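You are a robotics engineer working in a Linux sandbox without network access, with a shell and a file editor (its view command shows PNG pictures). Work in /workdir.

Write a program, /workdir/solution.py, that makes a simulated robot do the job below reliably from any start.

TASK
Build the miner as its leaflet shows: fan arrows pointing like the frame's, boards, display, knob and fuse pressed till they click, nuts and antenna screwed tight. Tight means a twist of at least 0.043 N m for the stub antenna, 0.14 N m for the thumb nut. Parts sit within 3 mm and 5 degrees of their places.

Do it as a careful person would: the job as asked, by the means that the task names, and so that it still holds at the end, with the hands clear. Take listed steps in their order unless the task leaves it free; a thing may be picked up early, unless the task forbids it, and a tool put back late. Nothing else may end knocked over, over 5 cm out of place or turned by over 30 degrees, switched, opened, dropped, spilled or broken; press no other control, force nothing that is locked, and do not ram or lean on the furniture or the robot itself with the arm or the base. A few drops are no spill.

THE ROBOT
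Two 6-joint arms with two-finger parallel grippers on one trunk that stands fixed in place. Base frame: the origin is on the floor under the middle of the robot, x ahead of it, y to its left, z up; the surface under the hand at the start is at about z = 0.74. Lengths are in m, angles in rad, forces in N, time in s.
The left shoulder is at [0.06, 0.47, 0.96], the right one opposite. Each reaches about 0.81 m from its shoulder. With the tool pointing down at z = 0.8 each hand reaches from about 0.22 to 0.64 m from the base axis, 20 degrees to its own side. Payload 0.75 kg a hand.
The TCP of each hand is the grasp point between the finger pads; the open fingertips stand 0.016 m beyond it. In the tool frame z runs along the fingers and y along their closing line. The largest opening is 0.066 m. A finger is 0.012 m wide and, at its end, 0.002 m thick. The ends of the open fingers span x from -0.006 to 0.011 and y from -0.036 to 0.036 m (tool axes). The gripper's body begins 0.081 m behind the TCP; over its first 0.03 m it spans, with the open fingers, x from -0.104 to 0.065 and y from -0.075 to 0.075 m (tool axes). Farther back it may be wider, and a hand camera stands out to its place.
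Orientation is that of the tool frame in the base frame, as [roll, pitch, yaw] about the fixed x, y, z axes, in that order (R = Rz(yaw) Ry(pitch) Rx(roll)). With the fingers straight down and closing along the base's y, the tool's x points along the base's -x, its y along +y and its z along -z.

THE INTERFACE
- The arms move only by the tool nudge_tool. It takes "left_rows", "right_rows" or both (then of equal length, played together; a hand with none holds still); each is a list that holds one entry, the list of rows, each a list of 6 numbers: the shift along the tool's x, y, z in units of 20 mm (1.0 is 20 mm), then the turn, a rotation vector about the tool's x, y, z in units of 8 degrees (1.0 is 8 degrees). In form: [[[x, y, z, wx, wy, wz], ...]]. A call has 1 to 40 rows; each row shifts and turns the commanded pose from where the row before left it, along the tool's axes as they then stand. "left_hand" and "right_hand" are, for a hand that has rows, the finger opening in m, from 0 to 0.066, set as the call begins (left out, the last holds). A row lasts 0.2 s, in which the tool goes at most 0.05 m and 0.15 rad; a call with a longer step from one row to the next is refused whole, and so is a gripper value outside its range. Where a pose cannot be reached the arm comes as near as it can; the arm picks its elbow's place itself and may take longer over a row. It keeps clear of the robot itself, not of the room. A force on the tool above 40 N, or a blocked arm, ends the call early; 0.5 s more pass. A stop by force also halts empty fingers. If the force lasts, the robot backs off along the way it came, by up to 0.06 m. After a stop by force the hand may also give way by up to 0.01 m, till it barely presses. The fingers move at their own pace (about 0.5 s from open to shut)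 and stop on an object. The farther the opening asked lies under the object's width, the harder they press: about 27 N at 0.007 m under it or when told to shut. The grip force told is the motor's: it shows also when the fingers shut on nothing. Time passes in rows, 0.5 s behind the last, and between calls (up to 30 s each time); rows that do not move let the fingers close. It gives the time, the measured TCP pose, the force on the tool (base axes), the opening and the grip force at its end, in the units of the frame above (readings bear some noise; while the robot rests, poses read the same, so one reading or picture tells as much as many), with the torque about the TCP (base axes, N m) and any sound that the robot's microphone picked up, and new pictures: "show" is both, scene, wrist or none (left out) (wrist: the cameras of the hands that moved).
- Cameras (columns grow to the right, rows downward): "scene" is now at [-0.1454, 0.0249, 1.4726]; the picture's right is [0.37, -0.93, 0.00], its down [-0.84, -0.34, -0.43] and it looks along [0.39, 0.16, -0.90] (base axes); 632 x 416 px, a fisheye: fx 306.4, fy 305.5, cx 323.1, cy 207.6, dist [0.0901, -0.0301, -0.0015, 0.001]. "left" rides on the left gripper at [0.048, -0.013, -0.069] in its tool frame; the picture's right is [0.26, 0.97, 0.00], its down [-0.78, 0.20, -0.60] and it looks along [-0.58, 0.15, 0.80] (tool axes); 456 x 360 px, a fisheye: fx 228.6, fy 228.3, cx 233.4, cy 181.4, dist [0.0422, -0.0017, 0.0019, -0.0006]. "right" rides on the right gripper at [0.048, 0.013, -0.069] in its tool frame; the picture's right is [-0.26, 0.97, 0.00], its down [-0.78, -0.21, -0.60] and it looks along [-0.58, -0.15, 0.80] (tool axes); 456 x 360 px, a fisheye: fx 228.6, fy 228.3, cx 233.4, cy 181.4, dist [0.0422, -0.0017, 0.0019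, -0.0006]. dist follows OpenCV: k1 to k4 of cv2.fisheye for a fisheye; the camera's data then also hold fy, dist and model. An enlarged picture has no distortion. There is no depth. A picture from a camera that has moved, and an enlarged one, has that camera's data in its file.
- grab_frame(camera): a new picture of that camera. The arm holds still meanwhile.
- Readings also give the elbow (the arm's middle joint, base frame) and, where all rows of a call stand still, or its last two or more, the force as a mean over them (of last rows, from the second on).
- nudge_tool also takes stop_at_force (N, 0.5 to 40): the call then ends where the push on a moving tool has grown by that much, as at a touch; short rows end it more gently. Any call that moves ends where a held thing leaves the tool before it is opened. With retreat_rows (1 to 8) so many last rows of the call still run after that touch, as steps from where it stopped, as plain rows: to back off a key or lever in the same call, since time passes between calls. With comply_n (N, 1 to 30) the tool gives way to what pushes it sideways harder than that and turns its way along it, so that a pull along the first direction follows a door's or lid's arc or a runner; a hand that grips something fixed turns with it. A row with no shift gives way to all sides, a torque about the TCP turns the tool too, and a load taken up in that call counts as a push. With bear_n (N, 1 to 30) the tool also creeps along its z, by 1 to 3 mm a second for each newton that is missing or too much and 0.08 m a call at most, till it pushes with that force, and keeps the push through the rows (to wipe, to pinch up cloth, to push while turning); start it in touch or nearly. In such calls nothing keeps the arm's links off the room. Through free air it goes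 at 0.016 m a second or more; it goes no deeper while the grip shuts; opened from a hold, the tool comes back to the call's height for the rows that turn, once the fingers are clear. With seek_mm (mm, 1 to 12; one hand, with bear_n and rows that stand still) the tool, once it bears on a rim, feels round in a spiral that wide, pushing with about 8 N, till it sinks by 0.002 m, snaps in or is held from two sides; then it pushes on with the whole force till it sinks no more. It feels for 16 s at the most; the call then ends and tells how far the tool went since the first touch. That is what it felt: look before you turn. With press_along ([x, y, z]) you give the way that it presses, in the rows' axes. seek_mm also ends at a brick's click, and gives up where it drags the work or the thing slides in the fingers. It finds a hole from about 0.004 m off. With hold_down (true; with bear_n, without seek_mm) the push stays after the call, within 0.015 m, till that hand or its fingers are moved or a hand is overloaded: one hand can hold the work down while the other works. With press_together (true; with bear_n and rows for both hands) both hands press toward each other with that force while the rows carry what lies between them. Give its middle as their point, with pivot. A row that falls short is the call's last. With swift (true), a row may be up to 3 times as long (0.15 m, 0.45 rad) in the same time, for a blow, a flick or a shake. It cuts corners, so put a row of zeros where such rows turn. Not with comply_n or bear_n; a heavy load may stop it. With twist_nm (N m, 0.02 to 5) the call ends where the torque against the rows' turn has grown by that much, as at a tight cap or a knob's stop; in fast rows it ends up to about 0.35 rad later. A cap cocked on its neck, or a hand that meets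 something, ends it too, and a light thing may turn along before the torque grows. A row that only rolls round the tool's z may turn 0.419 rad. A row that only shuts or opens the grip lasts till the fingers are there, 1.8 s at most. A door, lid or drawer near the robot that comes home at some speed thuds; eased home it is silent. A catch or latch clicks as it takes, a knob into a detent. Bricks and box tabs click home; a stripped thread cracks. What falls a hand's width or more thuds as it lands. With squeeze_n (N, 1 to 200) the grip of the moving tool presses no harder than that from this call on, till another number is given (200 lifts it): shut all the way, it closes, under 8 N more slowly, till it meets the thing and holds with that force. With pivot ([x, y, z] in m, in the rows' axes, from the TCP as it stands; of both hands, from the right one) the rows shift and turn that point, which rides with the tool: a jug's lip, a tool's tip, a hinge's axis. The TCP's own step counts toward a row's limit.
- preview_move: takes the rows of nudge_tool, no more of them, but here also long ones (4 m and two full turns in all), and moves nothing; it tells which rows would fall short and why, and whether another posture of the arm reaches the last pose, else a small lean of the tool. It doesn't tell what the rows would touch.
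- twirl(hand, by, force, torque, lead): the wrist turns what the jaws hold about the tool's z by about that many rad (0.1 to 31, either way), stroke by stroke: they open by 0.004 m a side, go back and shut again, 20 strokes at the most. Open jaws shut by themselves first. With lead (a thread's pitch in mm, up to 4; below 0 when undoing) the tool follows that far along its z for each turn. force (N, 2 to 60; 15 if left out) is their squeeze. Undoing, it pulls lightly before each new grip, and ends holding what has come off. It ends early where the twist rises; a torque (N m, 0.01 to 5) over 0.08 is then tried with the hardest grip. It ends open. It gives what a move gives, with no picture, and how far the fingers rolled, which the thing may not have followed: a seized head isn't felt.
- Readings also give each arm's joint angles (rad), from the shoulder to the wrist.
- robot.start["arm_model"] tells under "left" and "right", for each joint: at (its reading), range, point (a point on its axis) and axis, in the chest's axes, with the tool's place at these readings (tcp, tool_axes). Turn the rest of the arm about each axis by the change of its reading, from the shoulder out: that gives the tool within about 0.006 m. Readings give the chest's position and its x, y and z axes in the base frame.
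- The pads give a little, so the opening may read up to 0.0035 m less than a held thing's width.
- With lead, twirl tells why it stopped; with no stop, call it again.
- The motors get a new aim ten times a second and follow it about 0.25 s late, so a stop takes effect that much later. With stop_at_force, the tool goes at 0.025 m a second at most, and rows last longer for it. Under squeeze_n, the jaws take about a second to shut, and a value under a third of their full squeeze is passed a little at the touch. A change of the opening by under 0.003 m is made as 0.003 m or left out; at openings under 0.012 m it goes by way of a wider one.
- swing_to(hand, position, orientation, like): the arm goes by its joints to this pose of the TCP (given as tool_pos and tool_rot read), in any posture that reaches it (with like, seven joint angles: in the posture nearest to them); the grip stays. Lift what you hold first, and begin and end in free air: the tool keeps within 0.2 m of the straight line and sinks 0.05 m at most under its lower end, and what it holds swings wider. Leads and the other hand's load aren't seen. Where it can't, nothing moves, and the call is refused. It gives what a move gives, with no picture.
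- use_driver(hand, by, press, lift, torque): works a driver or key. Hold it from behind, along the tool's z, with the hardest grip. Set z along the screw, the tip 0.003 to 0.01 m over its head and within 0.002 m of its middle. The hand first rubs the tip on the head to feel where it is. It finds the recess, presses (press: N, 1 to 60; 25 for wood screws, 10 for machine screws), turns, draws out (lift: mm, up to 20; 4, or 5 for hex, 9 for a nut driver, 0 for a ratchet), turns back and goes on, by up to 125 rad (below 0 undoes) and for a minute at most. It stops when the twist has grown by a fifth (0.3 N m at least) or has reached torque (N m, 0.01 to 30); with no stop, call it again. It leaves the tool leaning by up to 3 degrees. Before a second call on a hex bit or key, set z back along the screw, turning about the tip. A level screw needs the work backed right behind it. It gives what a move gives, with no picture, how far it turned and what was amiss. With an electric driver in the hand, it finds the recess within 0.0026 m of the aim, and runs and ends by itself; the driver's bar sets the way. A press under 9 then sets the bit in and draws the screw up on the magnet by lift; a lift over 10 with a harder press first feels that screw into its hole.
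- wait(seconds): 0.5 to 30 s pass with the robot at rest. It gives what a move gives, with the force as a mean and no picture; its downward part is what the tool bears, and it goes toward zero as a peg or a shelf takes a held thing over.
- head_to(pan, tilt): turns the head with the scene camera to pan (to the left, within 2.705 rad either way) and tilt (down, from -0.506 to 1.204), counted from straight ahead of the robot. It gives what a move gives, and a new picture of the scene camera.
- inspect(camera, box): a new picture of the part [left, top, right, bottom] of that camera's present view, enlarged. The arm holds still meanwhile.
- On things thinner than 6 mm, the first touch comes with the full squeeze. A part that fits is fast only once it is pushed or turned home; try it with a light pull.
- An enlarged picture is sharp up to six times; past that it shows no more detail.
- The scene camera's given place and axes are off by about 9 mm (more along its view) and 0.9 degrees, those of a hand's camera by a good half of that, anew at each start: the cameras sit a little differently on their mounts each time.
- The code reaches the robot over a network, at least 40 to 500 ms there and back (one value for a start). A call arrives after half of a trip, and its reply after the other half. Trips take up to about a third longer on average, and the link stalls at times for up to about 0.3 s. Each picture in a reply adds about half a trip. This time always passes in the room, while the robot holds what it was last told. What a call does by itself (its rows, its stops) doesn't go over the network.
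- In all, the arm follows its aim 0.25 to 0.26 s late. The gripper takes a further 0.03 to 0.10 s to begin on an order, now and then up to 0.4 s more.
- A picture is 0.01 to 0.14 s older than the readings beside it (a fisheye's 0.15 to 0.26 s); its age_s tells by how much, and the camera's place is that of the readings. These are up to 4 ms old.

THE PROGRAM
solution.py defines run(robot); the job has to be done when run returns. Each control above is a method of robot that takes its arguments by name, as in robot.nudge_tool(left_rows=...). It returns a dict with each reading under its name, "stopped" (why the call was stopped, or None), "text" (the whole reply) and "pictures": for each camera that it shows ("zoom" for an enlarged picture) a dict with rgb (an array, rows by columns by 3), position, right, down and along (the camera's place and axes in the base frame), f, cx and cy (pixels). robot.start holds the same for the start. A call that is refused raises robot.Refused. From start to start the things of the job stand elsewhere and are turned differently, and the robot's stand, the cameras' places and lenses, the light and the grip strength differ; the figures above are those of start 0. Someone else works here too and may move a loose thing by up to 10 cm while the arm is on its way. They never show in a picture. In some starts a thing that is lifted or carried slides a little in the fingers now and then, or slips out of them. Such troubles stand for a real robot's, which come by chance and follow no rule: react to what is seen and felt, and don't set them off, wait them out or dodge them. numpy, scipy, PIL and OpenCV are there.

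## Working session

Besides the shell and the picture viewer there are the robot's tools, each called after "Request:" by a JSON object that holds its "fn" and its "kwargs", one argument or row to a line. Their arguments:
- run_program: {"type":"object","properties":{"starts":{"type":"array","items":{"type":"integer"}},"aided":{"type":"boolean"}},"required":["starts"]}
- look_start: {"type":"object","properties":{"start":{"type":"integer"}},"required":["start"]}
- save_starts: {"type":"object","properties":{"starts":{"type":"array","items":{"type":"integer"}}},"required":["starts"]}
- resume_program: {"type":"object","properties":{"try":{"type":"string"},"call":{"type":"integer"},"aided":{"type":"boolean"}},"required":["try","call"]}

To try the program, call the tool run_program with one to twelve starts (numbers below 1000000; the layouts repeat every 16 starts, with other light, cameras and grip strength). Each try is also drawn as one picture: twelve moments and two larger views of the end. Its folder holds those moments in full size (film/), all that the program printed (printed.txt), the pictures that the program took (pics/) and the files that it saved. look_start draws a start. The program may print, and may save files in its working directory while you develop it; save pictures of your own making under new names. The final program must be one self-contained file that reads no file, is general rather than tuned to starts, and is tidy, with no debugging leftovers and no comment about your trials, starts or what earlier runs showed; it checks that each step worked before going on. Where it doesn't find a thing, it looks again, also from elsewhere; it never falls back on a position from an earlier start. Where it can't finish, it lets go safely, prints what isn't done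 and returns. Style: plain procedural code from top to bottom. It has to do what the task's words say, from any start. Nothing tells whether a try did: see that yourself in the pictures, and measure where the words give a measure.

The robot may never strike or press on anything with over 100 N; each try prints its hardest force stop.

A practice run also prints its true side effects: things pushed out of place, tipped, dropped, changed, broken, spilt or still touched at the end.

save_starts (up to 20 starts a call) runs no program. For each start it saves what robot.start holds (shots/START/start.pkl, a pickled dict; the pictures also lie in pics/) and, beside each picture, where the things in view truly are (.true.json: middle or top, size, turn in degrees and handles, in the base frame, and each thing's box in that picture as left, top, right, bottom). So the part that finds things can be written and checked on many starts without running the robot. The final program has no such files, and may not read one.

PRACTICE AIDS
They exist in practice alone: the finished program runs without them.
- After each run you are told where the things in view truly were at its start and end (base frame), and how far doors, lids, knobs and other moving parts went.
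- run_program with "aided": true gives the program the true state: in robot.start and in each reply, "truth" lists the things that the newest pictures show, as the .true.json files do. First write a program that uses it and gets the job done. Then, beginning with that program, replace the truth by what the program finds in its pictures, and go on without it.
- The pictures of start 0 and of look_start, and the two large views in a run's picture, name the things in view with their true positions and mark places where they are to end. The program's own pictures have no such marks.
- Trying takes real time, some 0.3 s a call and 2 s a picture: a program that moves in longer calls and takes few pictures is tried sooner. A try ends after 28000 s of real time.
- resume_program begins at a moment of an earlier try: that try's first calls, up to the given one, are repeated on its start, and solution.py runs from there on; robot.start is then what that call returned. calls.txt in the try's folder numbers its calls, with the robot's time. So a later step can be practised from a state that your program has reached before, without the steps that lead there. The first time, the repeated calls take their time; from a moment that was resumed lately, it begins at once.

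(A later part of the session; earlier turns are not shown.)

```bash
cd /workdir && cat src/55_motion.py src/60_sight.py src/62_locate.py src/70_start.py
```

```text
# ---------------------------------------------------------------- talking to the robot

def read_pose(reply, name):
    return pose(reply[name + "_tool_pos"], Rotation.from_euler("xyz", reply[name + "_tool_rot"]).as_matrix())


def take_readings(job, reply):
    for arm in job.arms:
        told = np.delete(reply[arm.name + "_joint angles"], 2)
        solved = joints_for(arm.side, read_pose(reply, arm.name))
        arm.q = solved if np.abs(solved - told).max() < 1.0 * DEG else told
        arm.opening = reply[arm.name + "_opening"] / MM
        arm.squeeze = reply[arm.name + "_finger_force"]
        arm.force = np.array(reply[arm.name + "_contact_force"])


def call(job, control, **arguments):
    reply = getattr(job.robot, control)(**arguments)
    called(job, control, arguments, reply)  #D
    if control != "inspect":
        take_readings(job, reply)
    return reply


def tool(arm):
    return true_tool(arm, arm.q)


def other(job, arm):
    return job.arms[arm is job.arms[0]]


# ---------------------------------------------------------------- moving an arm

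def on_grid(T):
    """A pose as the robot stores it, so that the commanded pose can be followed without drift."""
    angles = np.round(Rotation.from_matrix(T[:3, :3]).as_euler("xyz"), 3)
    return np.round(T[:3, 3], 4), angles


def aim_pose(arm, aim):
    p, angles = on_grid(tool_at(arm.side, aim))
    return pose(p, Rotation.from_euler("xyz", angles).as_matrix())


def rows_to(A, B):
    step = gap(A, B)
    n = int(max(norm(step[:3]) / 0.048, norm(step[3:]) / 0.145)) + 1
    rows = []
    for k in range(n):
        R = moved(A, step * k / n)[:3, :3]
        rows.append(np.r_[R.T @ step[:3] / 0.02, R.T @ step[3:] / (8 * DEG)] / n)
    return rows


def play(job, arm, aims, rest=1, opening=None, **options):
    """Commands the joint angles `aims`, a row each, and then stands still for `rest` rows."""
    rows = []
    for aim in aims:
        rows += rows_to(aim_pose(arm, arm.aim), aim_pose(arm, aim))
        arm.aim = aim
    rows += [np.zeros(6)] * rest
    if opening is not None:
        options[arm.name + "_hand"] = float(np.clip(opening, 0, 66)) * MM
    while rows:
        reply = call(job, "nudge_tool", **{arm.name + "_rows": [np.array(rows[:40]).tolist()]}, **options)
        rows = rows[40:]
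        if reply["stopped"]:
            lose_aim(arm)
            break
    return reply


def lose_aim(arm):
    """After the robot has moved the command by itself, it is known only from the readings."""
    arm.goal, arm.lead, arm.sure = arm.q.copy(), np.zeros(6), False
    arm.aim = arm.goal - sag(arm.side, arm.goal)


def swing(job, arm, q):
    """Goes to a posture by the robot's own means, which also makes the commanded pose known."""
    aim = q - sag(arm.side, q)
    p, angles = on_grid(tool_at(arm.side, aim))
    call(job, "swing_to", hand=arm.name, position=p.tolist(), orientation=angles.tolist(),
         like=np.insert(aim, 2, 0).tolist())
    arm.goal, arm.aim, arm.lead, arm.sure = q.copy(), aim, np.zeros(6), True


def follow(job, arm, path, free=True, calm=False, **options):
    """Takes the joints through a path of postures, each commanded ahead by its sag and friction.

    What they still lack at the end of a move through free air corrects the friction that is allowed for.
    With `calm` the command falls back at the end, so that the arm does not creep on while pictures are taken."""
    aims, swept = [], np.abs(path[-1] - path[max(-len(path), -8)])
    for q in path:
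        arm.lead = np.clip(arm.lead + 3 * (q - arm.goal), *arm.play)
        arm.goal = q
        aims.append(q - sag(arm.side, q) + arm.lead)
    if calm:
        aims += [aims[-1]] * 3 + [aims[-1] - 0.8 * arm.lead]
    reply = play(job, arm, aims, **options)
    lack = arm.goal - arm.q
    if free and arm.sure and np.abs(lack).max() < 1.5 * DEG:
        arm.play += 0.3 * lack * (arm.lead == arm.play) * (swept > 0.7 * DEG)
        arm.play = np.sort(arm.play, axis=0)
    if calm:
        arm.lead = 0.2 * arm.lead
    if arm.held and (arm.opening < arm.width - 6 or "left the" in (reply["stopped"] or "")):
        raise Slip("the %s has slipped from the %s hand" % (arm.held.kind.name, arm.name))
    return reply


def eased(n):
    t = np.arange(1, n + 1) / n
    return t - 0.8 * np.sin(2 * np.pi * t) / (2 * np.pi)


def straight(arm, start, T, pace):
    """The postures of a straight line between two tool poses, about `pace` millimetres apart."""
    step = gap(start, T)
    n = int(max(norm(step[:3]) / (pace * MM), norm(step[3:]) / min(0.08, pace * DEG))) + 1
    return posture(arm, np.array([moved(start, t * step) for t in eased(n)]))


def line(job, arm, *stations, pace=8, **options):
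    """Goes in straight lines through some tool poses."""
    path = np.vstack([straight(arm, A, B, pace) for A, B in zip((true_tool(arm, arm.goal), *stations), stations)])
    if leeway(arm, path).min() < -0.1:
        raise Trouble("a straight move leaves the arm's reach")
    return follow(job, arm, path, **options)


def set_fingers(job, arm, opening, rows=4, **options):
    return play(job, arm, [], rest=rows, opening=opening, **options)


def arrive(job, arm, T, back, points, across, along=1.5, tries=5, way=None):
    """Comes to the tool pose T from `back` of it, again and again, till the readings put `points` where they belong.

    Single moves scatter, and small corrections scatter as much, so each try learns the part that repeats."""
    way = unit(back) if way is None else way
    for k in range(tries):
        aim = moved(T, arm.bias)
        line(job, arm, shifted(aim, back), aim, pace=4, free=False)
        error = (apply(T, points) - apply(tool(arm), points)) / MM
        deep = error @ way
        aside = norm(error - deep[:, None] * way).max()
        log('    arrive', k, error.mean(0).round(1), round(aside, 1))  #D
        if aside < across * (1 + 0.15 * k) and abs(deep.mean()) < along:
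            return True
        arm.bias = np.clip(arm.bias + (0.8 if k == 0 else 0.5) * gap(tool(arm), T), -MOST_BIAS, MOST_BIAS)
    return False


def bear(job, arm, q, force, **options):
    """Commands the posture q and as much beyond it as the joints give way when the tool pushes with `force`."""
    reached = tool_at(arm.side, q + np.vstack([np.zeros(6), 1e-5 * np.eye(6)]))
    tips = carried(reached, FINGERTIPS[None, :3, 3])[:, 0]
    torque = (tips[1:] - tips[0]) @ force / 1e-5
    aim = q - sag(arm.side, q) + torque / STIFFNESS + np.clip(torque / STIFFNESS, *arm.play)
    return play(job, arm, arm.aim + eased(3)[:, None] * (aim - arm.aim), **options)

# ---------------------------------------------------------------- taking pictures

def make_eye(name, picture, arm=None, reply=None):
    """A camera. `mount` is where it is said to sit, on its hand or in the room, and `error` what that is off by."""
    mount = camera_pose(picture) if arm is None else inv(read_pose(reply, name)) @ camera_pose(picture)
    lens = {key: picture[key] for key in ("f", "fy", "cx", "cy", "dist")}
    return Record(name=name, arm=arm, mount=mount, error=np.zeros(6), size=np.array(picture["rgb"].shape[1::-1]), **lens)


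def eye_pose(eye, q=None, mount=None):
    T = moved(eye.mount if mount is None else mount, eye.error)
    return T if eye.arm is None else true_tool(eye.arm, eye.arm.q if q is None else q) @ T


def wide_pixels(eye, T, points):
    c = apply(inv(T), points)
    off = norm(c[..., :2]) + 1e-9
    angle = np.arctan2(off, c[..., 2])
    bent = angle * (1 + sum(k * angle ** (2 * n + 2) for n, k in enumerate(eye.dist)))
    return (eye.cx, eye.cy) + c[..., :2] * (bent / off)[..., None] * (eye.f, eye.fy)


def shoot(job, eye, points, margin=10):
    """An enlarged picture of these points with `margin` millimetres round them, or None if they are out of view."""
    T = eye_pose(eye)
    uv = wide_pixels(eye, T, np.atleast_2d(points))
    half = np.ptp(uv, axis=0).max() / 2 + margin * MM * eye.f / norm(points - T[:3, 3]).mean()
    half = np.clip(half, eye.size[0] / 12, 0.4 * eye.size[1])
    centre = (uv.min(0) + uv.max(0)) / 2
    if (centre < 0).any() or (centre > eye.size).any():
        return None
    centre = np.clip(centre, half, eye.size - half)
    area = np.round(np.r_[centre - half, centre + half]).astype(int).tolist()
    picture = call(job, "inspect", camera=eye.name, box=area)["pictures"]["zoom"]
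    q = None if eye.arm is None else eye.arm.q.copy()
    mount = eye.mount if eye.arm is None else inv(tool_at(eye.arm.side, q)) @ camera_pose(picture)
    shot = make_shot(picture, eye_pose(eye, q, mount))
    shot.eye, shot.q, shot.mount = eye, q, mount
    return shot


def hands(job):
    """Both hands as (model, pose) pairs."""
    return [(hand_model(arm.side, round(arm.opening)), tool(arm)) for arm in job.arms]


# ---------------------------------------------------------------- calibration

ARM_DOUBT = np.r_[[6 * MM] * 3, [0.5 * DEG] * 3, [2.2 * DEG] * 6]
EYE_DOUBT = np.r_[[7 * MM] * 3, [0.7 * DEG] * 3]


def record_sighting(job, shot, found, mark):
    """Keeps a fit of landmark number `mark`, or of the hand's own fingers if that is None."""
    jitter = lever(found.T[:3, 3] - shot.T[:3, 3])
    cov = (np.linalg.inv(found.info + np.linalg.inv(spread(30, 20))) + spread(0.12, 0.12)
           + jitter @ spread(0.1, 0.02) @ jitter.T)
    job.sightings.append(Record(eye=shot.eye, q=shot.q, mount=shot.mount, seen=inv(shot.T) @ found.T, mark=mark,
                                weight=np.linalg.cholesky(np.linalg.inv(cov)).T))


def set_calibration(job, x):
    job.calibration = x
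    for k, arm in enumerate(job.arms):
        pivot = pose(shoulder(arm.side))
        arm.base, arm.offsets = moved(pivot, x[12 * k:12 * k + 6]) @ inv(pivot), x[12 * k + 6:12 * k + 12]
    for k, eye in enumerate(job.eyes):
        eye.error = x[24 + 6 * k:30 + 6 * k]


def landmark(job, mark):
    x, y, yaw = job.calibration[42 + 3 * mark:45 + 3 * mark]
    return pose((x, y, TABLE), rz(yaw))


def add_landmark(job, T):
    job.calibration = np.r_[job.calibration, T[:2, 3], heading(T)]
    return (len(job.calibration) - 45) // 3


def misfits(job, x):
    set_calibration(job, x)
    seen = np.array([eye_pose(s.eye, s.q, s.mount) @ s.seen for s in job.sightings])
    known = np.array([true_tool(s.eye.arm, s.q) if s.mark is None else landmark(job, s.mark) for s in job.sightings])
    return (np.array([s.weight for s in job.sightings]) @ gap(known, seen)[..., None])[..., 0]


def calibrate(job):
    """Finds the errors of arms and cameras that bring all sightings into agreement."""
    x = job.calibration
    firm = np.r_[1 / ARM_DOUBT, 1 / ARM_DOUBT, np.tile(1 / EYE_DOUBT, 3), np.full(len(x) - 42, 0.01)] ** 2
    for softness in (1e6, 400, 30, 12):
        r = misfits(job, x)
        J = np.array([(misfits(job, x + 1e-6 * d) - r).ravel() / 1e-6 for d in np.eye(len(x))])
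        w = np.repeat(1 / (1 + (r ** 2).sum(1) / softness), 6)
        x = x - np.linalg.solve((J * w) @ J.T + np.diag(firm), (J * w) @ r.ravel() + firm * x)
    return norm(misfits(job, x))


# ---------------------------------------------------------------- measuring from several sides

def sought(m, T, cov, slack):
    return Record(model=m, T=T, cov=cov, slack=slack, score=0.0)


def camera_doubt(arm, shot, point):
    """How far a camera may disagree with the arm about things near a point."""
    if shot.eye is not arm.eye:
        return spread(1.5, 0.4)
    A = lever(point - shot.T[:3, 3])
    return A @ spread(0.3, 0.15) @ A.T


def evidence(item, shot, cov, others, veils):
    """What one shot says about the step from an item's expected pose: (weight matrix, weighted step, the fit)."""
    found = fit(item.model, item.T, cov, shot, item.slack, others, veils)
    ray = found.T[:3, 3] - shot.T[:3, 3]
    depth = np.r_[ray * 0.15 * MM / norm(item.model.high - item.model.low), 0, 0, 0]
    soften = np.linalg.inv(np.eye(6) + found.info @ (spread(0.12, 0.15) + np.outer(depth, depth)))
    belief = np.clip((found.score - 0.2) / 0.3, 0.01, 1) ** 2
    return belief * soften @ found.info, belief * soften @ (found.info + np.linalg.inv(cov)) @ gap(item.T, found.T), found


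def locate(job, arm, shots, items, around=()):
    """Corrects the poses of the items, as this arm reckons places, by what the shots show.

    Each camera may be a little off, but by the same for all that it shows; a shot that contradicts the rest fades out."""
    n, point, terms = len(items), items[0].T[:3, 3], []
    doubts = [camera_doubt(arm, shot, point) for shot in shots]
    firm = block_diag(*[np.linalg.inv(cov) for cov in [item.cov for item in items] + doubts])
    for k, shot in enumerate(shots):
        for j, item in enumerate(items):
            H, A = np.zeros((6, len(firm))), lever(item.T[:3, 3] - point)
            H[:, 6 * j:6 * j + 6], H[:, 6 * (n + k):6 * (n + k) + 6] = np.eye(6), A
            others = [(o.model, o.T) for o in items if o is not item] + list(around)
            info, pull, found = evidence(item, shot, item.cov + A @ doubts[k] @ A.T, others, hands(job))
            terms.append(Record(H=H, info=info, pull=pull, step=gap(item.T, found.T), weight=1.0, found=found, item=item))
    for softness in (400, 60, 20, 12, 12, 12):
        cov = np.linalg.inv(firm + sum(t.weight * t.H.T @ t.info @ t.H for t in terms))
        x = cov @ sum(t.weight * t.H.T @ t.pull for t in terms)
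        for t in terms:
            t.weight = 1 / (1 + (t.H @ x - t.step) @ t.info @ (t.H @ x - t.step) / softness)
    for j, item in enumerate(items):
        item.step = x[6 * j:6 * j + 6]
        item.T = moved(item.T, item.step)
        item.score = max([t.found.score for t in terms if t.item is item and t.found.count >= 40 and t.weight > 0.3] + [0.0])
    log_locate(job, shots, items, terms, around)  #D


# ---------------------------------------------------------------- getting ready

def new_thing(name, T):
    return Record(kind=KINDS[name], model=KINDS[name].model, T=T, state="loose")


def new_job(robot):
    job = Record(robot=robot, things=[], fixtures=[], scenery=[], sightings=[], yielding=False)
    job.arms = [Record(name=name, side=side, held=None, bias=np.zeros(6), play=np.array([-PLAY, PLAY]))
                for name, side in (("left", 1), ("right", -1))]
    take_readings(job, robot.start)
    for arm in job.arms:
        arm.eye = make_eye(arm.name, robot.start["pictures"][arm.name], arm, robot.start)
    for arm in sorted(job.arms, key=lambda a: -a.side * tool_at(a.side, a.q)[1, 3]):
        swing(job, arm, PARKED)
    job.head = make_eye("scene", call(job, "head_to", pan=0.0, tilt=0.9)["pictures"]["scene"])
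    job.eyes = [arm.eye for arm in job.arms] + [job.head]
    set_calibration(job, np.zeros(42))
    return job


def sight_fingers(job, arm):
    """Finds how the hand's camera sits by looking at the fingers."""
    for opening in (66, 36):
        set_fingers(job, arm, opening)
        m, T = model(finger_solids(arm.opening)), tool(arm)
        shot = shoot(job, arm.eye, apply(T, np.array([[0, -44, 0], [0, 44, 0]]) * MM))
        tries = [fit(m, moved(T, np.r_[shift * T[:3, 2], 0, 0, 0]), spread(7, 1.2), shot, 16) for shift in (0, -6 * MM, 6 * MM)]
        found = max(tries, key=lambda f: f.score)
        log(arm.name, 'fingers', mmdeg(gap(pose(), inv(T) @ found.T)), [round(f.score, 2) for f in tries]); show('fing', shot, [(m, found.T)])  #D
        if found.score > 0.3:
            record_sighting(job, shot, found, None)
    set_fingers(job, arm, 66, rows=1)


def sight_frame(job, eye, slack):
    """Takes a picture of the frame and keeps the fit for the calibration."""
    T = landmark(job, job.mark)
    shot = shoot(job, eye, apply(T, FRAME.outline), slack / 2)
    if shot is None:
        return False
    turns = (0, -3 * DEG, 3 * DEG) if slack > 12 else (0,)
    found = max((fit(FRAME, T @ at(R=rz(a)), spread(slack / 2, slack / 8), shot, slack, veils=hands(job)) for a in turns),
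                key=lambda f: f.score)
    log(eye.name, 'frame', mmdeg(gap(T, found.T)), round(found.score, 2), found.count); show('frame', shot, [(FRAME, found.T)])  #D
    if found.score > 0.45 and found.count > 200:
        record_sighting(job, shot, found, job.mark)
        return True
    return False


def learn_arm(job, arm, count):
    """Looks at the frame from postures that differ as much as they can, to learn the arm's errors."""
    postures, _ = viewpoints(job, arm, job.frame.T[:3, 3] + 0.04 * UP, (0.22, 0.28, 0.35))
    postures = postures[:: len(postures) // 300 + 1]
    postures = postures[arm_room(job, arm, postures) > 28 * MM]
    weights = np.array([2, 2, 1.5, 1.5, 1.5, 1])
    chosen = [postures[norm((postures - np.median(postures, axis=0)) * weights).argmin()]]
    while len(chosen) < count:
        chosen.append(postures[np.min([norm((postures - q) * weights) for q in chosen], axis=0).argmax()])
    sightings = 0
    for q in chosen[:1] + sorted(chosen[1:], key=lambda q: q[5]):
        travel(job, arm, q, calm=True)
        if sight_frame(job, arm.eye, (34, 20, 14, 8)[min(sightings, 3)]):
            sightings += 1
            r = calibrate(job)
            log('   misfit', r[-1].round(1), r.max().round(1))  #D
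    job.frame.T = landmark(job, job.mark)
    travel(job, arm, PARKED)
    if sightings < count // 2:
        raise Trouble("the %s hand's camera does not find the frame" % arm.name)
```

```bash
cd /workdir && cat src/65_plan.py src/72_choose.py
```

```text
# ---------------------------------------------------------------- keeping clear

STAND = model([box(DARK, -300, 185, -700, 700, 700, 835)])
LINK = model([box(DARK, -30, 330, -32, 32, -32, 32)])
FAR = 50 * MM


@lru_cache(None)
def hand_dots(side, opening):
    """Points on a hand, and the extra room that each of them needs."""
    solids = hand_model(side, opening).solids
    tips, rest = dotted(model(solids[:12]), 5), dotted(model(solids[12:]), 18)
    return np.vstack([tips, rest]), np.r_[np.clip(-0.08 * tips[:, 2], 0, 4 * MM), np.full(len(rest), 7 * MM)]


def distances(points, obstacles):
    """How far each point is from the nearest obstacle, up to FAR."""
    flat = points.reshape(-1, 3)
    nearest = np.full(len(flat), FAR)
    for m, T in obstacles:
        corners = apply(T, m.outline)
        i = np.flatnonzero(((flat > corners.min(0) - FAR) & (flat < corners.max(0) + FAR)).all(1))
        local = apply(inv(T), flat[i])
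        for centre, half in zip(m.centres, m.halves) if len(i) else ():
            d = np.abs(local - centre) - half
            nearest[i] = np.minimum(nearest[i], norm(np.maximum(d, 0)) + np.minimum(d.max(1), 0))
    return nearest.reshape(points.shape[:-1])


def arm_bodies(arm, q):
    elbow, wrist, _ = linkage(arm.side, q)
    d, T = wrist - elbow, true_tool(arm, q)
    bodies = [(hand_model(arm.side, round(arm.opening)), T),
              (LINK, pose(elbow, rz(np.arctan2(d[1], d[0])) @ ry(-np.arcsin(d[2] / FOREARM))))]
    return bodies + ([(arm.held.model, T @ arm.grip)] if arm.held else [])


def known_things(job, skip=()):
    return job.fixtures + [(t.model, t.T) for t in job.things if t.state != "held" and not any(t is s for s in skip)]


def obstacles(job, skip=()):
    return [(STAND, pose())] + job.scenery + known_things(job, skip)


def hand_room(arm, T, opening, things):
    """The room that is left round the hand at each of the tool poses T."""
    dots, extra = hand_dots(arm.side, round(opening))
    points = carried(T, dots)
    return (np.minimum(distances(points, things), points[..., 2] - TABLE) - extra).min(-1)


def room_between(arm, q, opening, bodies):
    """The room, scaled to compare with other rooms, that an arm in each of the postures q leaves to the other arm's bodies."""
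    elbow, wrist, _ = linkage(arm.side, q)
    dots, extra = hand_dots(arm.side, round(opening))
    hand = (distances(carried(true_tool(arm, q), dots[::3]), bodies) - extra[::3]).min(-1)
    return np.minimum(3 * (hand - 25 * MM), 10 * (distances(np.linspace(elbow, wrist, 7, axis=-2), bodies).min(-1) - 37 * MM))


def arm_room(job, arm, q, opening=None, busy=()):
    """The room round the hand, its load and the forearm in each of the postures q; the other arm may also go to `busy`."""
    T, things, second = true_tool(arm, q), obstacles(job), other(job, arm)
    neighbour = [body for p in (second.q, *busy) for body in arm_bodies(second, p)]
    elbow, wrist, _ = linkage(arm.side, q)
    opening = arm.opening if opening is None else opening
    room = [hand_room(arm, T, opening, things), room_between(arm, q, opening, neighbour),
            10 * (distances(np.linspace(elbow, wrist, 7, axis=-2), things).min(-1) - 37 * MM)]
    if arm.held:
        points = carried(T @ arm.grip, arm.held.kind.dots)
        room.append(np.minimum(distances(points, things + neighbour), points[..., 2] - TABLE).min(-1))
    return np.min(room, axis=0)


def route(arm, goal, lift, pace):
    """Postures from the arm's present one to `goal`, in an arc that raises the shoulder by `lift`."""
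    t = np.linspace(0, 1, 200)[:, None]
    across = np.clip((t - 0.15) / 0.7, 0, 1) if lift else t
    path = arm.goal + (3 - 2 * across) * across ** 2 * (goal - arm.goal)
    path[:, 1:2] -= lift * np.sin(np.minimum(4 * np.minimum(t, 1 - t), 1) * np.pi / 2)
    T = tool_at(arm.side, path)
    steps = gap(T[:-1], T[1:])
    rows = np.r_[0, np.cumsum(np.maximum(norm(steps[:, :3]) / 0.025, norm(steps[:, 3:]) / 0.08) / pace + 1e-9)]
    marks = eased(int(rows[-1]) + 2) * rows[-1]
    return np.array([np.interp(marks, rows, joint) for joint in path.T]).T


def make_way(job, arm, postures):
    """Parks the other arm if it stands near any of these postures."""
    second = other(job, arm)
    if room_between(arm, np.array(postures), 66, arm_bodies(second, second.q)).min() < 20 * MM:
        travel(job, second, PARKED)


def travel(job, arm, goal, pace=1.4, **options):
    """Goes to a posture through free air."""
    if not arm.sure:
        swing(job, arm, arm.goal)
    if np.abs(goal - arm.goal).max() < 1e-3 and not options:
        return None
    opening = max(arm.opening, options.get("opening", 0))
    wanted = min(20 * MM, arm_room(job, arm, np.array([arm.goal, goal]), opening).min() - 2 * MM)
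    for lift in (0, 0.08, 0.16, 0.28, 0.42):
        path = route(arm, goal, lift, pace)
        if arm_room(job, arm, np.r_[path, (path[1:] + path[:-1]) / 2], opening).min() >= wanted:
            return follow(job, arm, path, **options)
    neighbour = other(job, arm)
    if np.abs(neighbour.goal - PARKED).max() < 0.05 or job.yielding:
        raise Trouble("there is no free way for the %s arm" % arm.name)
    job.yielding = True
    try:
        travel(job, neighbour, PARKED)
    finally:
        job.yielding = False
    return travel(job, arm, goal, pace, **options)


PARKED = np.array([-0.4, -0.41, 1.86, 0.0, 1.7, -0.4])


# ---------------------------------------------------------------- places to look from

def viewpoints(job, arm, target, ranges):
    """Free postures in which the hand's camera sees `target` past the fingers, and the camera's places."""
    yaw, lean, aside, away = (a.ravel() for a in np.meshgrid(
        np.arange(0, 360, 20) * DEG, np.arange(-45, 31, 15) * DEG, np.array([-20, 0, 20]) * DEG, ranges))
    R = pointing_down(yaw, lean) @ rx(aside)
    camera = moved(arm.eye.mount, arm.eye.error)[:3, 3]
    T = pose(target - (R @ (camera + away[:, None] * unit(np.array([-0.3, 0.08 * arm.side, 0.95])))[..., None])[..., 0], R)
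    q = posture(arm, T)
    good = (leeway(arm, q) > 0.03) & (T[:, 0, 3] > 0.22) & (T[:, 2, 3] > TABLE + 0.04)
    return q[good], carried(T[good], camera[None])[:, 0]


def watch(job, arm, points, busy):
    """Brings a hand's camera to where it sees some points from the side, while the other arm works in the postures `busy`."""
    target, second = points.mean(0), other(job, arm)
    postures, places = viewpoints(job, arm, target, (0.17, 0.22, 0.28, 0.36))
    d, behind = unit(places - target), unit((eye_pose(job.head)[:3, 3] - target) * (1, 1, 0))
    cost = (((np.arcsin(d[:, 2]) - 30 * DEG) / (15 * DEG)) ** 2 + 1.5 * (d @ behind) ** 2 + 10 * norm(places - target)
            + 0.3 * norm(postures - arm.goal))
    order = np.argsort(cost)[:250]
    sight = unit(places[order, None] - points)[:, :, None] * np.geomspace(8 * MM, 0.16, 12)[:, None] + points[:, None]
    blocked = (distances(sight, obstacles(job) + arm_bodies(second, busy[0])) < 0).any(-1).mean(-1)
    order = order[np.argsort(cost[order] + 4 * blocked)]
    for k in range(0, len(order), 25):
        free = order[k:k + 25][arm_room(job, arm, postures[order[k:k + 25]], busy=busy) > 22 * MM]
        if len(free):
            log('  watch', d[free[0]], norm(places[free[0]] - target), cost[free[0]])  #D
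            return travel(job, arm, postures[free[0]], calm=True)
    return travel(job, arm, PARKED)


# ---------------------------------------------------------------- choosing hand, grasp and place

FERRY_COST = 5.0
CELL, CORNER = 2 * MM, np.array([0.0, -0.8])


def strain(arm, T):
    """How awkward it is to hold the tool at the poses T; infinite where the arm cannot."""
    q = posture(arm, T)
    lean, spare = np.arccos(np.clip(-T[..., 2, 2], -1, 1)), leeway(arm, q)
    cost = (lean / (25 * DEG)) ** 2 + (np.maximum(0.95 - q[..., 2], 0) / 0.33) ** 2 + (np.maximum(0.2 - spare, 0) / 0.15) ** 2
    return np.where(spare > 0.02, cost, np.inf)


def least_opening(width):
    return max(width + 7, 13)


def hold_costs(arm, k, places, above, scene=None):
    """The cost of each grasp (columns) of a part at each place (rows) and `above` it, with its room in the scene."""
    T = places[:, None] @ k.grasps
    cost = np.maximum(strain(arm, T), strain(arm, raised(T, above)))
    for width in np.unique(k.widths) if scene is not None else ():
        i = np.nonzero(np.isfinite(cost) & (k.widths == width))
        if len(i[0]):
            room = hand_room(arm, T[i], least_opening(width), scene)
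            cost[i] += np.where(room > 0.1 * MM, (np.maximum(3 * MM - room, 0) / (3 * MM)) ** 2, np.inf)
    return cost + 2.0 * ~k.fine


def clearance(thing):
    """How high over its grasp the hand has to be for the fingertips to pass over a thing."""
    return (thing.model.high[2] - (thing.kind.grasps[0] @ FINGERTIPS)[2, 3]) / MM + 20


def pick_costs(job, arm, thing, scene=None):
    scene = obstacles(job, [thing]) if scene is None else scene
    return hold_costs(arm, thing.kind, thing.T @ thing.kind.turns, clearance(thing), scene)


def seat_costs(arm, k, seats, scene=None):
    """The cost of each grasp (last axis) in each turn of a part on each of the seats."""
    places = raised(seats[:, None] @ k.turns, k.drop)
    cost = hold_costs(arm, k, places.reshape(-1, 4, 4), k.depth + 14, scene).reshape(len(seats), len(k.turns), -1)
    return np.where(~k.fine | ((k.twist > 0) & (k.grasps[:, 2, 2] > -0.999)), np.inf, cost)


def fitted(job, name):
    return [t for t in job.things if t.kind.name == name and t.state == "fitted"]


def free_seats(job, k):
    taken = [t.place for t in fitted(job, k.name)]
    return [n for n in range(len(k.seats)) if n not in taken]


def seat_options(job, arm, thing):
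    k = thing.kind
    seats = fitted(job, k.base)[0].T @ k.seats[free_seats(job, k)]
    return seat_costs(arm, k, seats, obstacles(job, [thing]))


def direct_plan(job, thing):
    """The easiest way to take a thing to a seat in one go."""
    plans = []
    for arm in job.arms:
        picks, seats = pick_costs(job, arm, thing), seat_options(job, arm, thing)
        g = (picks.min(0) + 1.5 * seats.min((0, 1))).argmin()
        place, turned = np.unravel_index(seats[..., g].argmin(), seats.shape[:2])
        plans.append(Record(thing=thing, arm=arm, grasp=g, cost=picks[:, g].min() + 1.5 * seats[..., g].min(),
                            start=thing.kind.turns[picks[:, g].argmin()], spot=None,
                            place=free_seats(job, thing.kind)[place], turned=thing.kind.turns[turned]))
    return min(plans, key=lambda p: p.cost)


def table_map(scene):
    """How far each cell of the table is from the things of a scene."""
    free = np.ones((500, 800), np.uint8)
    for m, T in scene:
        cells = np.round((apply(T, m.outline)[:, :2] - CORNER) / CELL).astype(np.int32)
        cv2.fillConvexPoly(free, cv2.convexHull(cells[:, ::-1].copy()), 0)
    return cv2.distanceTransform(free, cv2.DIST_L2, 5) * CELL


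def footprint_room(table, m, places):
    sides = [np.linspace(a, b, int((b - a) / (12 * MM)) + 2) for a, b in zip(m.low, m.high)]
    points = np.array(np.meshgrid(sides[0], sides[1], sides[2][[0, -1]])).reshape(3, -1).T
    cells = np.round((carried(places, points)[..., :2] - CORNER) / CELL).astype(int)
    return table[tuple(np.moveaxis(np.clip(cells, 0, np.array(table.shape) - 1), -1, 0))].min(-1)


def table_spots(xs, ys, turns):
    x, y, yaw = (a.ravel() for a in np.meshgrid(xs, ys, np.arange(turns) * 2 * np.pi / turns))
    return pose(np.c_[x, y, np.full(len(x), TABLE)], rz(yaw))


def spot_costs(arm, thing, spots):
    """The cost of each grasp (columns) of a thing on each spot (rows) of a bare table."""
    k = thing.kind
    room = np.array([hand_room(arm, spots[0] @ G, least_opening(width), []) for G, width in zip(k.grasps, k.widths)])
    return np.where(room > 0.1 * MM, hold_costs(arm, k, spots, clearance(thing)), np.inf)


def ferry_plan(job, thing, spots, later, reserved=()):
    """The easiest way to set a thing down on one of the spots; later(spots) is what each will cost afterwards."""
    k, scene = thing.kind, obstacles(job, [thing]) + list(reserved)
    room = footprint_room(table_map(scene), k.model, spots)
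    spots, room = spots[room > 14 * MM], room[room > 14 * MM]
    options = []
    if len(spots):
        extra = later(spots) + (np.maximum(55 * MM - room, 0) / (25 * MM)) ** 2 + 2 * norm(spots[:, :2, 3] - thing.T[:2, 3])
        for arm in job.arms:
            picks = pick_costs(job, arm, thing)
            cost = picks.min(0) + spot_costs(arm, thing, spots)
            options += [(c + e, n, g, arm, picks) for n, (c, e, g) in enumerate(zip(cost.min(1), extra, cost.argmin(1)))]
    for cost, n, g, arm, picks in sorted(options, key=lambda o: o[0])[:60]:
        if np.isfinite(cost + hold_costs(arm, k, spots[n:n + 1], 0, scene)[0, g]):
            return Record(thing=thing, arm=arm, grasp=g, start=k.turns[picks[:, g].argmin()], spot=spots[n], cost=cost)
    return Record(cost=np.inf)


def resting_spots(k):
    spots = table_spots(np.arange(0.25, 0.56, 0.025), np.arange(-0.45, 0.46, 0.03), 12)
    return spots @ k.rests[0] if k.rests else spots[:0]


def onward_costs(job, thing, spots, seats):
    """What it costs to take a thing from each spot to a seat, given the cost of each grasp there for each arm."""
    costs = []
    for arm, seat in zip(job.arms, seats):
        costs.append((spot_costs(arm, thing, spots) + 1.5 * seat).min(1))
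    return np.min(costs, axis=0)


def best_plan(job, things):
    """The easiest next move toward fitting one of these things: straight to a seat, or to a handier spot first."""
    plan = min((direct_plan(job, thing) for thing in things), key=lambda p: p.cost)
    for thing in things if plan.cost > FERRY_COST else ():
        seats = [seat_options(job, arm, thing).min((0, 1)) for arm in job.arms]
        ferry = ferry_plan(job, thing, resting_spots(thing.kind), lambda spots: onward_costs(job, thing, spots, seats))
        ferry.cost += FERRY_COST
        plan = min(plan, ferry, key=lambda p: p.cost)
    if not np.isfinite(plan.cost):
        raise Trouble("no hand can take the %s to its place" % things[0].kind.name)
    return plan


def seats_on_frame(k):
    return k.seats if k.base == "frame" else seats_on_frame(KINDS[k.base])[0] @ k.seats


def work_costs(job, places):
    """How hard the whole job would be with the frame at each of these places."""
    total = np.zeros(len(places))
    for k in list(KINDS.values())[1:]:
        seats = (places[:, None] @ seats_on_frame(k)).reshape(-1, 4, 4)
        plain = Record(**{**vars(k), "turns": k.turns[:2]})
        costs = 1.5 * np.stack([seat_costs(arm, plain, seats).min(1).reshape(len(places), len(k.seats), -1) for arm in job.arms], 2)
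        picks = [np.array([pick_costs(job, arm, t, []).min(0) for arm in job.arms]) for t in job.things if t.kind is k]
        picks += [np.array([[FERRY_COST], [0.0]])] * (len(k.seats) - len(picks))
        each = [(costs + (np.minimum(p, p.min() + FERRY_COST + 1) if k.rests else p)).min((2, 3)) for p in picks]
        total += np.min([sum(np.minimum(e[:, n], 100) for e, n in zip(each, order))
                         for order in permutations(range(len(k.seats)))], axis=0)
    return total


def work_place(job):
    """Where the frame is best built on, and the loose things that are in the way there."""
    frame = job.frame
    loose = [t for t in job.things if t is not frame and t.kind.rests]
    places = np.r_[frame.T[None], table_spots(np.arange(0.26, 0.47, 0.02), np.arange(-0.08, 0.17, 0.02), 24)]
    room = footprint_room(table_map(obstacles(job, loose + [frame])), FRAME, places)
    places, room = places[np.r_[True, room[1:] > 20 * MM]], room[np.r_[True, room[1:] > 20 * MM]]
    near = np.array([footprint_room(table_map([(t.model, t.T)]), FRAME, places) < 40 * MM for t in loose]).reshape(-1, len(places))
    moving = np.min([(pick_costs(job, arm, frame, []).min(0) + hold_costs(arm, frame.kind, places, clearance(frame))).min(1)
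                     for arm in job.arms], axis=0)
    cost = (work_costs(job, places) + (np.maximum(45 * MM - room, 0) / (15 * MM)) ** 2
            + np.r_[0, (4 * near.sum(0) + 5 + moving - np.min(moving))[1:]])
    best = np.nanargmin(cost)
    log('work place', places[best, :2, 3], heading(places[best]) / DEG, cost[best], 'stay', cost[0], 'moving', moving[best], len(places))  #D
    return (None, []) if best == 0 else (places[best], [t for t, flags in zip(loose, near) if flags[best]])
```

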